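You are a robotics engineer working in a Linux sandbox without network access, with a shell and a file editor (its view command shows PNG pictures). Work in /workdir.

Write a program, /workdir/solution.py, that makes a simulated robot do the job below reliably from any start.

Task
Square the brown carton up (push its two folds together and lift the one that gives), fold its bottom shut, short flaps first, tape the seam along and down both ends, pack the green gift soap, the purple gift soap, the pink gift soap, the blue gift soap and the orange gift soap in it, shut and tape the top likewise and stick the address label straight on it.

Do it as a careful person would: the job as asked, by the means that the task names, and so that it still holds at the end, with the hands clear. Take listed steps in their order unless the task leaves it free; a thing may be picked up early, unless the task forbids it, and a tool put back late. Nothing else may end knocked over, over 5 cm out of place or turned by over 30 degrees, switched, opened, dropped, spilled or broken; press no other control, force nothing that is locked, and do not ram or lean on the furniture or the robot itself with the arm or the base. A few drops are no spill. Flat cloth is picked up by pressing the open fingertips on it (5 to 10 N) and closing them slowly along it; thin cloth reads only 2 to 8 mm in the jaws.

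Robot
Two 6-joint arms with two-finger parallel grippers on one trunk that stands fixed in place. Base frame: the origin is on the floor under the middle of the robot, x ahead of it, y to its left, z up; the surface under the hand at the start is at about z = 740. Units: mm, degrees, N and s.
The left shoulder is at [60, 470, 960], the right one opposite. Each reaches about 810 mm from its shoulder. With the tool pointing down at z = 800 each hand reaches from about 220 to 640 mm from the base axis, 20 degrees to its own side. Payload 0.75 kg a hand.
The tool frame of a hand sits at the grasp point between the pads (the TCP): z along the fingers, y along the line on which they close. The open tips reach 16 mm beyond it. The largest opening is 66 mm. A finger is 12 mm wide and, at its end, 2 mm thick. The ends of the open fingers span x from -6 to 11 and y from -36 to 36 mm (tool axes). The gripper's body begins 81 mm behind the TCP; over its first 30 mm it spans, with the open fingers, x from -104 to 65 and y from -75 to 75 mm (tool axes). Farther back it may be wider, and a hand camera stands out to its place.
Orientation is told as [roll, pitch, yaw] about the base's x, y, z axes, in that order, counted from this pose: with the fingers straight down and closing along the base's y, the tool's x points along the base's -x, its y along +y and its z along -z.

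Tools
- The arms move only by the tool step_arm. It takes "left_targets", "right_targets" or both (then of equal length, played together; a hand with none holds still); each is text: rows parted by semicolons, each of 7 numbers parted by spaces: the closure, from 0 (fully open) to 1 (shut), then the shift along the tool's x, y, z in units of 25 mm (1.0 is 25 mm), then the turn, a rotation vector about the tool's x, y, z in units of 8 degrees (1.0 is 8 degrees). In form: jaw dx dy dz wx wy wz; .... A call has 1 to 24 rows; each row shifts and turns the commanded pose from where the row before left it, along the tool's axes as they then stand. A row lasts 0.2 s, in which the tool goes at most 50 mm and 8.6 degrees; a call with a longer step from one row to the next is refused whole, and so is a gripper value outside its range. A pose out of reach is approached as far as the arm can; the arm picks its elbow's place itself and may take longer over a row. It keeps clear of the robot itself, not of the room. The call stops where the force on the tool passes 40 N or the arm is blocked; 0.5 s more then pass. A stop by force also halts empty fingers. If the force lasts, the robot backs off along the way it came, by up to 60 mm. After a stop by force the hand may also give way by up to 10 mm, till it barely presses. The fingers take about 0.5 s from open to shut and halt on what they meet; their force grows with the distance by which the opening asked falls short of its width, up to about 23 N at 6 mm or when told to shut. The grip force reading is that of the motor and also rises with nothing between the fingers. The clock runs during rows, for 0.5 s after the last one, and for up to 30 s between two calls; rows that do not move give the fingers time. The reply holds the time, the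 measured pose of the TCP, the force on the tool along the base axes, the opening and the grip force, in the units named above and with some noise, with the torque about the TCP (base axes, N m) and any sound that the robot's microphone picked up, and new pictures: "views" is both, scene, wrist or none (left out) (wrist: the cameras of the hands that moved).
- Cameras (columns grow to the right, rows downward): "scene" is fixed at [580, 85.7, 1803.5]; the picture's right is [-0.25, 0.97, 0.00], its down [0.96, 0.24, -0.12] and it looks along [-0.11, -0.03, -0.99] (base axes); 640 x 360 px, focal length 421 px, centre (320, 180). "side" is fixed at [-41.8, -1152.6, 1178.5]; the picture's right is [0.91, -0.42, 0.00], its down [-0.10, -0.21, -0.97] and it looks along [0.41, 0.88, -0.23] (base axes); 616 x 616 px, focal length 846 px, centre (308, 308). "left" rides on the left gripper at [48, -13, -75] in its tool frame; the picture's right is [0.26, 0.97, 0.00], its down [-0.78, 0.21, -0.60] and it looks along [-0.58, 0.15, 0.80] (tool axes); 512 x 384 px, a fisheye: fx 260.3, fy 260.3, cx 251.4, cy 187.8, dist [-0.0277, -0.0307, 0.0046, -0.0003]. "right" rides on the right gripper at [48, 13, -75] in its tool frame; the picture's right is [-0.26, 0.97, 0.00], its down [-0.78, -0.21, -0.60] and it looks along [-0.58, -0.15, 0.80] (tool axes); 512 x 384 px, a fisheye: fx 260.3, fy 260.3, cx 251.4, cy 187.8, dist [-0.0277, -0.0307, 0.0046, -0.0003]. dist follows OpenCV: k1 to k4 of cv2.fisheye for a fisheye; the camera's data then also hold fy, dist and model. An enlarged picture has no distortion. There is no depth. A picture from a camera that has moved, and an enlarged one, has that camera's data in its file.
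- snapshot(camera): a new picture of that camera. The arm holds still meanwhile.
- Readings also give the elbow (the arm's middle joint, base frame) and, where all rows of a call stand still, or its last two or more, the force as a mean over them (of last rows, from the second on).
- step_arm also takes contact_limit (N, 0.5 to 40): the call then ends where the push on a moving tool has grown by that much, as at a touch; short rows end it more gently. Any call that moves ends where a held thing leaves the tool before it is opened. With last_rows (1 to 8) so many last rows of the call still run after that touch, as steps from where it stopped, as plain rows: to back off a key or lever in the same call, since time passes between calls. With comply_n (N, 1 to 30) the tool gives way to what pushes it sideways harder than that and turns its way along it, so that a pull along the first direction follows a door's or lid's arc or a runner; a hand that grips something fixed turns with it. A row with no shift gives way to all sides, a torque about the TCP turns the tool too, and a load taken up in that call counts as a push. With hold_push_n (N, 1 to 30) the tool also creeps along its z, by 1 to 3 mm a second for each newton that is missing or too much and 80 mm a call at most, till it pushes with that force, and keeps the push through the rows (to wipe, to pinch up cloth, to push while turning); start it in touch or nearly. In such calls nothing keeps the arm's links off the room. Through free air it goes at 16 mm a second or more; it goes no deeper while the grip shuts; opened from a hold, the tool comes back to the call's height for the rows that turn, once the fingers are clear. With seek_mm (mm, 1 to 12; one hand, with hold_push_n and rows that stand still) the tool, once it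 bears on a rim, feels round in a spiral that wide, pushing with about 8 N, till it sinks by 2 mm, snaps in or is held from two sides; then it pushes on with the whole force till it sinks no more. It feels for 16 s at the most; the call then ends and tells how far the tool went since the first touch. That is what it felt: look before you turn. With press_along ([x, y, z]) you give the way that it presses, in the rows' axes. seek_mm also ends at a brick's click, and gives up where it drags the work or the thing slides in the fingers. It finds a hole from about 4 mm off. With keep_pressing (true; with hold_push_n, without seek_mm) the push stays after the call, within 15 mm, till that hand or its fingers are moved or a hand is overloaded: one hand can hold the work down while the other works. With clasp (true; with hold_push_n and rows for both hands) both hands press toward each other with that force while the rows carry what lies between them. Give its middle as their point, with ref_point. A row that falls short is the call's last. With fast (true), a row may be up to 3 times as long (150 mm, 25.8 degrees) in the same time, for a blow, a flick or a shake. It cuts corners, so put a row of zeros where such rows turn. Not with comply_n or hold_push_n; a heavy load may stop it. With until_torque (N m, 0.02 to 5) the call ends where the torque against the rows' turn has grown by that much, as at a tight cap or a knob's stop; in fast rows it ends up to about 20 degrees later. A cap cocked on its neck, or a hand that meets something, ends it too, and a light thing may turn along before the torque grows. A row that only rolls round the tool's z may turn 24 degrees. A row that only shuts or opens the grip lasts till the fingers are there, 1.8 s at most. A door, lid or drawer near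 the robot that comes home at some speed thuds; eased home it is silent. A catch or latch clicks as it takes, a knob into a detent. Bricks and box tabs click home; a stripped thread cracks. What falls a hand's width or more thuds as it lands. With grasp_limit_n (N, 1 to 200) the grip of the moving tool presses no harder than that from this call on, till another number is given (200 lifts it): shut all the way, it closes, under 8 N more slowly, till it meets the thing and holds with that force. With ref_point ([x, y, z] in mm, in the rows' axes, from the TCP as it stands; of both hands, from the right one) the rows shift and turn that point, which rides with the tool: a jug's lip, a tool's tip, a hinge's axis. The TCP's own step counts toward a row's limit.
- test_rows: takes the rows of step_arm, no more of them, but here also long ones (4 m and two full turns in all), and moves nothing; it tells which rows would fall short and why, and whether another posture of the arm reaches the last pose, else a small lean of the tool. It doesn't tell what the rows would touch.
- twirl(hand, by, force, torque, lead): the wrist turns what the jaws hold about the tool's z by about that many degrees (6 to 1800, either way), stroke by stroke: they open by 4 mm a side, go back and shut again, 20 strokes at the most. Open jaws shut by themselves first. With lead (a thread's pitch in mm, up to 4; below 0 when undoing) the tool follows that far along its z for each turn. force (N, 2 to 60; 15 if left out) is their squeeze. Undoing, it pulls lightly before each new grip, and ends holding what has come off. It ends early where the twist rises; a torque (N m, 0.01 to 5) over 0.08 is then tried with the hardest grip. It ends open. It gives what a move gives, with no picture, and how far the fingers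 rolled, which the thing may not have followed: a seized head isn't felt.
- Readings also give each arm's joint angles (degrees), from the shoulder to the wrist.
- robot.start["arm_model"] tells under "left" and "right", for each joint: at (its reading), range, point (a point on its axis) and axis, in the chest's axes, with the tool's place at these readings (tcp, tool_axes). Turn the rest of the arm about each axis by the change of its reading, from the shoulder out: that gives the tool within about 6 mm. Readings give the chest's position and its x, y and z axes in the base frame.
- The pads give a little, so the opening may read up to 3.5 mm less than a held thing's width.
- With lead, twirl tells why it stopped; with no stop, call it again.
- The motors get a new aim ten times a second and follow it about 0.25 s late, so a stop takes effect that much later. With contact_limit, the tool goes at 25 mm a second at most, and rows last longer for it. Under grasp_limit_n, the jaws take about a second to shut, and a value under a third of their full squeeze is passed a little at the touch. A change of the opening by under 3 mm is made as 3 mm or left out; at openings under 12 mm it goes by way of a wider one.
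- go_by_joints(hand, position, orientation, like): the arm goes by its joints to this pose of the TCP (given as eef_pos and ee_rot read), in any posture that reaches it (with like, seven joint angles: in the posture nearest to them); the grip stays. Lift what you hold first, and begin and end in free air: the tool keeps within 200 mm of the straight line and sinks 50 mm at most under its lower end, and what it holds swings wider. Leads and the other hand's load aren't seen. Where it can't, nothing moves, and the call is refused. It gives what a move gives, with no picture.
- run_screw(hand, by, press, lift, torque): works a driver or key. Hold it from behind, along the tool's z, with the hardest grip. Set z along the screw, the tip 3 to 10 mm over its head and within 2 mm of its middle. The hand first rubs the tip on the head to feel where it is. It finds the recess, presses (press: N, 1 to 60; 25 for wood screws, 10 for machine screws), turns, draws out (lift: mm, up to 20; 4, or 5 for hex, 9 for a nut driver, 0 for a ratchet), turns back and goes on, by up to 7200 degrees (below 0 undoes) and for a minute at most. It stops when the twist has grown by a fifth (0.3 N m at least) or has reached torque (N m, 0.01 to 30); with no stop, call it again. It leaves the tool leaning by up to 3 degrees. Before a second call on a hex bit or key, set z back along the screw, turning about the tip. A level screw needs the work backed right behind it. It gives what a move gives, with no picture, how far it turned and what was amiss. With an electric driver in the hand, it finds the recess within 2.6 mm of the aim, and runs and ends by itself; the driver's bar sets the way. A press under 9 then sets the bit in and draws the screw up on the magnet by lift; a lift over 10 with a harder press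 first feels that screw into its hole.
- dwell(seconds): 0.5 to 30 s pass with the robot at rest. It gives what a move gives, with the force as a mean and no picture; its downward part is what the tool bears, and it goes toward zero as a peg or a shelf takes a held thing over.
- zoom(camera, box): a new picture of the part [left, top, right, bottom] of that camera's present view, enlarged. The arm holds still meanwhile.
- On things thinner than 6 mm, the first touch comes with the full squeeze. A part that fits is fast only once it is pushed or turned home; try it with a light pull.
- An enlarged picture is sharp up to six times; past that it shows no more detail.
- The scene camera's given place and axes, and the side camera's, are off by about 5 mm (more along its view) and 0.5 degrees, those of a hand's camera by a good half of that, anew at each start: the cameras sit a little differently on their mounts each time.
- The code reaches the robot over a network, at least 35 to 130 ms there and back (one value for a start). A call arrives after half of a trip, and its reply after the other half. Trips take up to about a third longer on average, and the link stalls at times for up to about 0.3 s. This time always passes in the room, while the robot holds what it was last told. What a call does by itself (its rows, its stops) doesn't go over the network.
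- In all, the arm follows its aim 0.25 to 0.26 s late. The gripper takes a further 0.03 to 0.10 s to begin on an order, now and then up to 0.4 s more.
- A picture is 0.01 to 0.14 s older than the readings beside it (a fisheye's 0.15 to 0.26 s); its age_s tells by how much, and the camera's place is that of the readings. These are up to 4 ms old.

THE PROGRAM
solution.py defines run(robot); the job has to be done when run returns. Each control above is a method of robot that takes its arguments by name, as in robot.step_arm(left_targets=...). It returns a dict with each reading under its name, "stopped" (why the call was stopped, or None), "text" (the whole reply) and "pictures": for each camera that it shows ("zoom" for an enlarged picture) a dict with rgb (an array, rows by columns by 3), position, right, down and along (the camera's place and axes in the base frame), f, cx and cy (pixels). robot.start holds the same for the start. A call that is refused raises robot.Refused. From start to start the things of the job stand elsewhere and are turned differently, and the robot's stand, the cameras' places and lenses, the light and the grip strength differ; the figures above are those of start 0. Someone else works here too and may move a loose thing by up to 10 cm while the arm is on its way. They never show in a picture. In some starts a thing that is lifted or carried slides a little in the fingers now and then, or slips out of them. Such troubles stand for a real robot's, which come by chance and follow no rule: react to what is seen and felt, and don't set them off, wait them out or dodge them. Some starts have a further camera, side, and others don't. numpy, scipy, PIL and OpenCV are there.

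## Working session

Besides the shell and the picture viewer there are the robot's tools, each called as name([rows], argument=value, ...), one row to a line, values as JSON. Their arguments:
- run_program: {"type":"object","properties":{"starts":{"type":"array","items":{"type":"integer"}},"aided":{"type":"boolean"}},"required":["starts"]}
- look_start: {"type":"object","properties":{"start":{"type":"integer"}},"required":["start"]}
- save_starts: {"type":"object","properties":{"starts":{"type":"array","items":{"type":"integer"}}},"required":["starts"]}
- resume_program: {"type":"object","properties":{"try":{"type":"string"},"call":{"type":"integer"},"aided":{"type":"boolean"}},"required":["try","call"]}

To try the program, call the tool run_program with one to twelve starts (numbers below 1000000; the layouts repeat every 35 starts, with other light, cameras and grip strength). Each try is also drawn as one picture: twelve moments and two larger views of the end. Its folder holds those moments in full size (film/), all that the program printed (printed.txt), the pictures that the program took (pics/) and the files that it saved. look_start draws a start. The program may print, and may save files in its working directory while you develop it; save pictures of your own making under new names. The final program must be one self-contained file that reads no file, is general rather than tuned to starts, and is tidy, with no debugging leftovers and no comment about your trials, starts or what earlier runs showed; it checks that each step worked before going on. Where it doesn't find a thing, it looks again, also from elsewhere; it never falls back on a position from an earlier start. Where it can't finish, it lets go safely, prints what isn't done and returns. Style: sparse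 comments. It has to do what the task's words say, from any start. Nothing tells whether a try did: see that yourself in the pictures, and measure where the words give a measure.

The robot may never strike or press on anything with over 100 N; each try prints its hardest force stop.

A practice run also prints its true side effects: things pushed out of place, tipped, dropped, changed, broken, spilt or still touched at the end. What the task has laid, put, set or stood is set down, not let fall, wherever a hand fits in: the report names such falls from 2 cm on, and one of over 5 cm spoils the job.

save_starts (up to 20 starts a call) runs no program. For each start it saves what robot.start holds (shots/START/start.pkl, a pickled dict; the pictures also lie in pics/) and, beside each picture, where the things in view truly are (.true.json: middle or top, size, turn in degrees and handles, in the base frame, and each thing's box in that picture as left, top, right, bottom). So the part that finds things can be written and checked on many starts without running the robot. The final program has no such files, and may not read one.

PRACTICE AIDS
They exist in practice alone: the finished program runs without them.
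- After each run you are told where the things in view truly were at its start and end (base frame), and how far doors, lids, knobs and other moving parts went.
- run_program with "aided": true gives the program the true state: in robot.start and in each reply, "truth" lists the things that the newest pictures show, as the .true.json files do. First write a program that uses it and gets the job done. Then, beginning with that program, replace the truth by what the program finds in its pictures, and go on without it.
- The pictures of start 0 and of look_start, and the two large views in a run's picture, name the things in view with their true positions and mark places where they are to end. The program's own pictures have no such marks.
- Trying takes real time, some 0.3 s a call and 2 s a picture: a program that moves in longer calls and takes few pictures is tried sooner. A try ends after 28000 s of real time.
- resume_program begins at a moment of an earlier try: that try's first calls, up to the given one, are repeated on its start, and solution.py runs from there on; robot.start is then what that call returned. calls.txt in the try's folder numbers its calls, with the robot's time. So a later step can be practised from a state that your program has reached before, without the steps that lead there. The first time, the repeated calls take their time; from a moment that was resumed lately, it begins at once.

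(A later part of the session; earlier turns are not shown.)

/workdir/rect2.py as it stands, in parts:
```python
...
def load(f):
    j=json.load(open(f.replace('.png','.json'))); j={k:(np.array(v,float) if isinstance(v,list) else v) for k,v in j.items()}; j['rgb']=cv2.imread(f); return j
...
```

View /workdir/v/a.png

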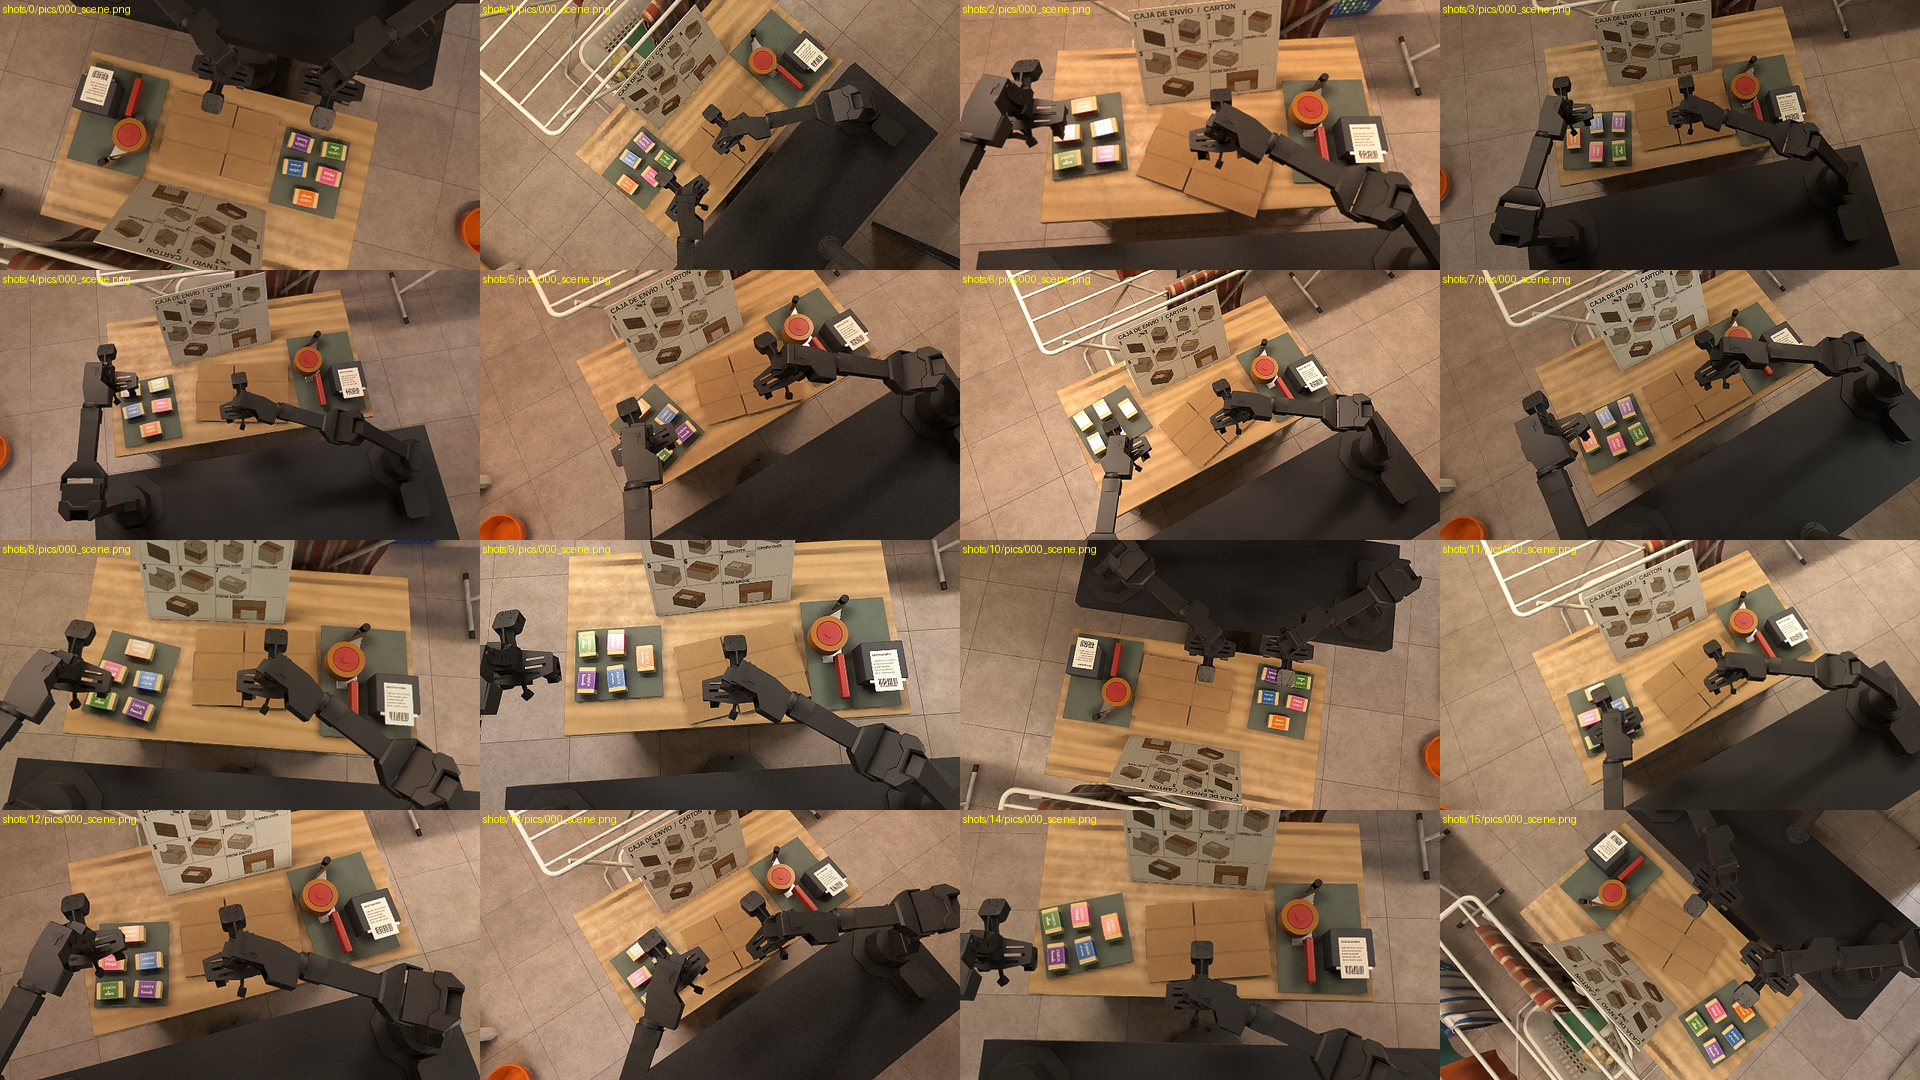

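```bash
cd /workdir && for r in 031 032 034; do echo "=== $r"; sed -n '/^def run/,$p' runs/${r}_*/solution.py; cat runs/${r}_*/printed.txt | cut -c1-150 | head -32; done; echo; cut -c1-150 runs/033*/printed.txt | head -30; python3 - <<'E'
import pickle
s=pickle.load(open('/workdir/shots/20/start.pkl','rb')); print([k for k in s]); print({k:(v if k!='rgb' else v.shape) for k,v in s['pictures']['left'].items()})
E
```

```text
=== 031
def run(robot):
    b=begin(robot,('018_start20',32)); b.R.bias*=0; b.L.bias*=0
    C=A(470,65,740)
    def look(tag):
        b.zoom('side',C+[-30,-50,90],480); b.carton(); b.show(tag)
    b.move('right',(b.R.gX+[0,0,100],))
    RR=frame(aim(40,42)[:,2],A(0,0,1)); d=Rz(40)@A(1,0,0); K=A(381,-178,740)
    print(RR, b.R.gq, ik_all('right',K-RR@b.R.tip,RR))
    b.swing('right',K-d*25+[0,0,60],RR); b.go('right',(K-d*25+[0,0,12],),v=40)
    for z in (6,2,-2): b.move('right',(K-d*25+[0,0,z],),v=15); b.show('dn','right')
    X=b.L.gX; b.move('left',(X,aim(-10,47,90)),w=15); b.move('left',(X+[1,0,-6],None,None,[0,0,-6]),v=15); b.show('down','left'); b.zoom('side',X,100)
    p0=K+d*8+[0,0,1.5]
    b.move('right',(p0,),v=15); b.show('in','right'); b.zoom('side',p0,150); look('in'); mark(b)
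    def arc(t): return (p0+A(0,150*(np.cos(np.radians(2))-np.cos(np.radians(t))),150*(np.sin(np.radians(t))-np.sin(np.radians(2))))+d*min(t/2,12),)
    t0=2
    for t1 in (10,25,45):
        b.move('right',*[arc(t) for t in np.linspace(t0,t1,5)[1:]],v=30); t0=t1
        look(t1); mark(b)
[[-0.6  0.5  0.6]
 [ 0.8  0.4  0.5]
 [-0.   0.7 -0.7]] [26.4 27.2 92.2 30.8 47.5  1. ] [array([  43.4,   29.2,  131.9, -174.9,   29.1,  -92.2]), array([ 43.4,  29.2, 131.9,   5.1, -29.1,
#37 dn r X [ 361.8 -192.3  746.7] err [-0.1  1.7  0.7] F [-4.1 -2.8  7.4] gap 65.9
#38 dn r X [ 362.2 -192.3  742.5] err [0.3 1.7 0.5] F [-3.1 -3.4  6.3] gap 65.9
#39 dn r X [ 362.9 -191.8  742.1] err [1.  2.3 4.1] F [-9.5 -7.6 17.5] gap 65.5
#41 down l X [371.3  43.9 742.8] err [-1.1  1.3 -0.1] F [-6.8 10.5 14.9] gap 0.0
STOP 43 stopped in row 4 (right hand): the force on the tool passed its limit at 45 N (the readings are from after the stop); the commanded pose is no
#43 in r X [ 363.1 -191.4  742.3] err [0. 0. 0.] F [-1.5  1.2  4.3] gap 65.7
#45 carton rw=2 lw=2 bw=178 lb=0 rb=-0 fb=-0 bb=0 C[502.0, 73.0, 742.0] y-91 t0
#45 in l X [372.2  43.4 743. ] err [-0.1  0.8  0.1] F [-0.4  0.4  2. ] gap 0.0
#45 in r X [ 363.1 -191.4  742.3] err [0. 0. 0.] F [-1.5  1.2  4.3] gap 65.7
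MARK 45  t 49.8
#47 carton rw=2 lw=2 bw=178 lb=0 rb=-0 fb=-0 bb=-0 C[502.0, 75.0, 742.0] y-87 t0
#47 10 l X [372.6  43.2 743.4] err [0.3 0.7 0.5] F [ 0.9 -2.2 -1.1] gap 0.0
#47 10 r X [ 394.3 -164.8  767.5] err [3.3 2.7 5.2] F [ 0.  -0.9 -9. ] gap 65.9
MARK 47  t 52.4
#49 carton rw=2 lw=2 bw=178 lb=0 rb=-0 fb=-0 bb=-0 C[502.0, 75.0, 742.0] y-87 t0
#49 25 l X [372.6  43.2 743.4] err [0.3 0.7 0.5] F [ 1.  -2.8 -1. ] gap 0.0
#49 25 r X [ 399.  -149.1  806. ] err [2.7 2.1 6.3] F [ 1.1 -1.1 -9.3] gap 65.9
MARK 49  t 54.7
#51 carton rw=2 lw=2 bw=178 lb=0 rb=-0 fb=-0 bb=-0 ft=0 C[502.0, 75.0, 742.0] y-87 t0
#51 45 l X [372.6  43.2 743.4] err [0.3 0.7 0.5] F [ 0.7 -2.6 -0.8] gap 0.0
#51 45 r X [ 396.3 -118.7  848.3] err [0.  2.6 6. ] F [ 1.1  2.  -6.5] gap 65.9
MARK 51  t 58.0
=== 032
def run(robot):
    b=begin(robot,('031_start20',45)); b.L.rest()
    C=A(470,65,740)
    def look(tag):
        b.zoom('side',C+[-30,-50,90],480); b.zoom('scene',C+[0,-50,50],400); b.carton(); b.show(tag)
    b.move('right',(b.R.gX+[0,0,60],))
    RR=frame(aim(60,55)[:,2],A(0,0,1)); d=A(0,1,0); K=A(410,-183,740)
    b.go('right',(K-d*15+[0,0,60],RR)); b.go('right',(K-d*15+[0,0,12],),v=40); b.go('right',(K-d*15+[0,0,4.5],),v=15); b.show('dn','right')
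    b.move('left',(A(374,43,742.5),None,None,[0,0,-8]),v=15); b.show('down','left')
    p0=K+[0,0,4.5]
    b.move('right',(p0,),(None,None,None,[0,3,0]),v=15); b.show('in','right'); look('in'); mark(b)
    p0=b.R.X.copy()
    def arc(t): return (p0+A(0,150*(np.cos(np.radians(2))-np.cos(np.radians(t))),150*(np.sin(np.radians(t))-np.sin(np.radians(2)))),)
    t0=2
    for t1 in (10,25,45):
        b.move('right',*[arc(t) for t in np.linspace(t0,t1,5)[1:]],v=30); t0=t1
        look(t1); mark(b)
NOTE 47 right hand out of reach, approached as far as the arm can: row 4 (row 4: joint 6 at its end (1 is at the shoulder); short by 6.0 mm and 3.0 de
#55 dn r X [ 411.3 -195.   747.4] err [1.3 3.  2.9] F [-2.1 -1.5  3.4] gap 65.9
#56 down l X [372.6  43.1 743.1] err [-1.4  0.1  0.6] F [-3.7  6.2  6. ] gap 0.0
#57 in r X [ 414.4 -186.4  747.2] err [ 4.4 -3.4  2.7] F [ -7.2 -11.1   9.2] gap 65.9
#59 carton rw=2 lw=2 bw=178 lb=0 rb=-0 fb=-0 bb=0 C[502.0, 74.0, 742.0] y-91 t0
#59 in l X [373.3  43.6 742.9] err [-0.7  0.6  0.4] F [-3.5  6.9  6.8] gap 0.0
#59 in r X [ 414.4 -186.4  747.2] err [ 4.4 -3.4  2.7] F [ -7.2 -11.1   9.2] gap 65.9
MARK 59  t 64.8
#62 carton rw=10 lw=10 bw=170 lb=0 rb=1 fb=-0 bb=-0 C[503.0, 74.0, 742.0] y-91 t0
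#62 10 l X [373.7  43.8 743. ] err [-0.3  0.8  0.5] F [-3.3  5.1  6.1] gap 0.0
#62 10 r X [ 415.6 -184.   770.6] err [1.2 0.3 2.6] F [ 5.4 -1.8 -8.5] gap 65.9
MARK 62  t 66.6
NOTE 63 right hand out of reach, approached as far as the arm can: row 6 (row 6: joint 6 at its end (1 is at the shoulder); short by 6.0 mm and 0.0 de
#65 carton rw=2 lw=2 bw=178 lb=0 rb=1 fb=-0 bb=-1 C[503.0, 74.0, 742.0] y-91 t0
#65 25 l X [373.7  43.7 743. ] err [-0.3  0.7  0.5] F [-3.   5.2  5.4] gap 0.0
#65 25 r X [ 409.7 -170.6  796.1] err [-4.7  1.9 -9.2] F [ 1.6  1.8 -4.6] gap 65.9
MARK 65  t 68.6
NOTE 66 right hand out of reach, approached as far as the arm can: row 3 (row 3: joint 6 at its end (1 is at the shoulder); short by 7.0 mm and 1.0 de
#68 carton rw=2 lw=2 bw=178 lb=0 rb=1 fb=-0 bb=-1 C[503.0, 74.0, 742.0] y-91 t0
#68 45 l X [373.7  43.7 743. ] err [-0.3  0.7  0.5] F [-2.8  4.7  5.8] gap 0.0
#68 45 r X [ 409.5 -166.2  803.6] err [ -4.9 -23.6 -44.5] F [ 5.2  2.4 -6.6] gap 65.9
MARK 68  t 70.0
=== 034
def run(robot):
    b=begin(robot,('033_start20',88))
    C=A(470,65,740)
    def look(tag):
        b.zoom('side',C+[-30,-20,90],480); b.carton(); b.show(tag,'right')
    Aa=A(412,-35,743.5)
    def arc(t,r=138): t=np.radians(t); return (Aa+A(0,-r*np.cos(t)-4*np.sin(t),r*np.sin(t)-4*np.cos(t)),)
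    b.move('right',(None,None,None,[0,0,0]))
    t0=90
    for t1 in (80,65,50,100,85,65,115,95,75,130,105,85):
        b.move('right',*[arc(t,148 if t1==80 and t>85 else 138) for t in np.linspace(t0,t1,8)[1:]],v=60); t0=t1
        b.grip('right',0,rows=5); look(t1); mark(b)
#92 carton rw=78 lw=78 bw=102 lb=0 rb=3 fb=-0 bb=-1 rt=-0 C[504.0, 75.0, 742.0] y-90 t0
#92 80 r X [414.5 -63.5 878.5] err [ 2.5 -0.6 -0.2] F [11.5 10.7 -4. ] gap 65.9
MARK 92  t 102.5
#95 carton rw=63 lw=63 bw=117 lb=0 rb=2 fb=-0 bb=-1 rt=-0 C[504.0, 75.0, 742.0] y-90 t0
#95 65 r X [413.3 -98.  866.1] err [ 1.3 -1.  -0.7] F [10.2  8.2 -3.6] gap 65.9
MARK 95  t 106.2
#98 carton rw=49 lw=49 bw=131 lb=0 rb=2 fb=-0 bb=-1 rt=-0 C[504.0, 75.0, 742.0] y-90 t0
#98 50 r X [ 413.3 -127.1  845.8] err [ 1.3 -0.3 -0.8] F [11.1  8.2 -4.1] gap 65.9
MARK 98  t 110.0
#101 carton rw=98 bw=82 lb=0 rb=2 fb=-0 bb=-1 rt=-0 bt=0 C[504.0, 75.0, 742.0] y-90 t0
#101 100 r X [415.4 -17.6 880.5] err [ 3.4 -2.6  0.4] F [-10.7 -12.2  -0.5] gap 65.9
MARK 101  t 115.1
#104 carton rw=83 lw=83 bw=97 lb=0 rb=2 fb=-0 bb=-1 rt=-0 C[504.0, 75.0, 742.0] y-90 t0
#104 85 r X [413.7 -53.4 879. ] err [ 1.7 -2.4 -1.7] F [12.7 11.7 -2.9] gap 65.9
MARK 104  t 118.8
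#107 carton rw=63 lw=63 bw=117 lb=0 rb=2 fb=-0 bb=-1 rt=-0 C[504.0, 75.0, 742.0] y-90 t0
#107 65 r X [413.5 -97.9 865.7] err [ 1.5 -0.9 -1.1] F [11.9  9.6 -3.5] gap 65.9
MARK 107  t 122.5
#110 carton rw=113 bw=67 lb=0 rb=2 fb=-0 bb=-1 rt=-0 bt=0 C[504.0, 75.0, 742.0] y-90 t0
#110 115 r X [415.5  17.4 871.4] err [ 3.5 -2.3  1.2] F [-11.1 -14.1  -0.1] gap 65.9
MARK 110  t 127.7
#113 carton rw=94 bw=86 lb=0 rb=2 fb=-0 bb=-1 rt=-0 bt=0 C[504.0, 75.0, 742.0] y-90 t0
#113 95 r X [413.9 -27.5 881.4] err [ 1.9 -0.5  0. ] F [12.9 13.2 -1.7] gap 65.9
MARK 113  t 131.3
#116 carton rw=74 lw=74 bw=106 lb=0 rb=2 fb=-0 bb=-1 rt=-0 C[504.0, 75.0, 742.0] y-90 t0
#116 75 r X [413.2 -75.3 875.8] err [ 1.2 -0.7 -0. ] F [11.8 10.8 -2.8] gap 65.9
MARK 116  t 135.0
#119 carton rw=128 bw=52 lb=0 rb=2 fb=-0 bb=-1 rt=-0 bt=0 C[504.0, 75.0, 742.0] y-90 t0
#119 130 r X [416.8  47.1 852.8] err [ 4.8 -3.6  1. ] F [-11.8 -15.9   0.3] gap 65.9
MARK 119  t 140.1
#122 carton rw=104 bw=76 lb=0 rb=2 fb=-0 bb=-1 rt=-0 bt=0 C[504.0, 75.0, 742.0] y-90 t0
#122 105 r X [413.4  -3.5 877.9] err [ 1.4 -0.4  0.1] F [13.7 14.8 -1.8] gap 65.9

[ 29.   18.3 105.4  35.2  47.9   9. ]
#74 dn r X [ 412.7 -197.4  744.6] err [0.7 0.6 0.1] F [ 0.   0.3 -7. ] gap 65.9
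#75 down l X [373.8  43.5 743. ] err [-0.2  0.5  0.5] F [-2.9  3.1  9.2] gap 0.0
#76 in r X [ 412.  -180.8  744.4] err [-0.   2.2 -0.1] F [-3.1 -5.2  4.4] gap 65.9
MARK 76  t 83.7
#78 carton rw=9 lw=9 bw=171 lb=0 rb=1 fb=-0 bb=-1 rt=-0 C[503.0, 74.0, 742.0] y-91 t0
#78 10 l X [373.8  43.4 743. ] err [-0.2  0.4  0.5] F [-3.6  3.   9.2] gap 0.0
#78 10 r X [ 411.9 -178.7  763.9] err [-0.1 -0.1 -1.4] F [ 1.4 -1.4 -9.6] gap 65.9
MARK 78  t 85.1
#80 carton rw=24 lw=24 bw=156 lb=0 rb=2 fb=-0 bb=-1 rt=-0
#80 25 l X [374.2  43.4 743.1] err [0.2 0.4 0.6] F [-2.   3.5  8.7] gap 0.0
#80 25 r X [ 412.6 -168.2  800.6] err [ 0.6 -1.4 -2. ] F [ 0.9 -4.6 -8.3] gap 65.9
MARK 80  t 87.4
#82 carton rw=45 lw=45 bw=135 lb=0 rb=3 fb=-0 bb=-1 rt=-0 bt=0 C[503.0, 75.0, 742.0] y-90 t0
#82 45 l X [374.2  43.3 743.1] err [0.2 0.3 0.6] F [-1.6  5.9  8. ] gap 0.0
#82 45 r X [ 412.3 -136.   845.2] err [ 0.3  0.9 -0.1] F [ 2.9 -1.1 -7.5] gap 65.9
MARK 82  t 90.5
#84 carton rw=62 lw=62 bw=118 lb=0 rb=3 fb=-0 bb=-1 rt=-0 C[503.0, 75.0, 742.0] y-90 t0
#84 60 l X [374.2  43.3 743.1] err [0.2 0.3 0.6] F [-2.7  6.3  8.4] gap 0.0
#84 60 r X [ 411.5 -102.5  870.2] err [-0.5  3.3  1.1] F [-8.6 -9.3 -0.4] gap 65.9
MARK 84  t 92.8
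#86 carton rw=77 lw=77 bw=103 lb=0 rb=3 fb=-0 bb=-1 rt=-0 C[503.0, 75.0, 743.0] y-90 t0
#86 75 l X [374.2  43.3 743.1] err [0.2 0.3 0.6] F [-2.7  6.4  9. ] gap 0.0
#86 75 r X [410.2 -66.9 884.8] err [-1.8  2.8  0.7] F [ -8.9 -10.4   0.1] gap 65.9
MARK 86  t 95.1
#88 carton rw=94 lw=94 bw=86 lb=0 rb=3 fb=-0 bb=-1 bt=0 C[503.0, 75.0, 742.0] y-90 t0
#88 90 l X [374.2  43.3 743.1] err [0.2 0.3 0.6] F [-2.1  5.4  8.6] gap 0.0
#88 90 r X [408.2 -26.5 890.5] err [-3.8  4.3  1.3] F [ -9.7 -11.2  -1. ] gap 65.9
MARK 88  t 97.4
['stopped', 'text', 'time_s', 'left_eef_pos', 'left_ee_rot', 'left_force', 'left_wrist_torque', 'left_finger_gap', 'left_finger_force', 'left_joint angles', 'left_elbow', 'right_eef_pos', 'right_ee_rot', 'right_force', 'right_wrist_torque', 'right_finger_gap', 'right_finger_force', 'right_joint angles', 'right_elbow', 'chest position', 'chest axes', 'pictures', 'arm_model']
{'position': array([ 353.2,  403.5, 1109. ]), 'right': array([-0.2569,  0.9665,  0.0042]), 'down': array([0.7838, 0.2058, 0.5859]), 'along': array([ 0.5653,  0.1538, -0.8104]), 'f': 260.3, 'cx': 251.4, 'cy': 187.8, 'fy': 260.3, 'dist': array([-0.0277, -0.0307,  0.0046, -0.0003]), 'model': 'fisheye', 'age_s': 0.253, 'rgb': (384, 512, 3)}
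```

```bash
cd /workdir; ls; wc -l src/*.py
```

```text
__pycache__
camfit.py
dry.py
hist.py
idfit.py
last.sh
lib1.py
mk.sh
mont.py
pics
rect.py
rect2.py
runs
shots
side.sh
solution.py
src
start0
t1.py
t10.py
t2.py
t3.py
t4.py
t5.py
t6.py
t7.py
t8.py
t9.py
tab.py
tab2.py
v
  134 src/arm0.py
  234 src/arm1.py
   15 src/base0.py
   33 src/dev.py
   24 src/e1.py
   11 src/e2.py
    5 src/e3.py
  177 src/st.py
  633 total
```

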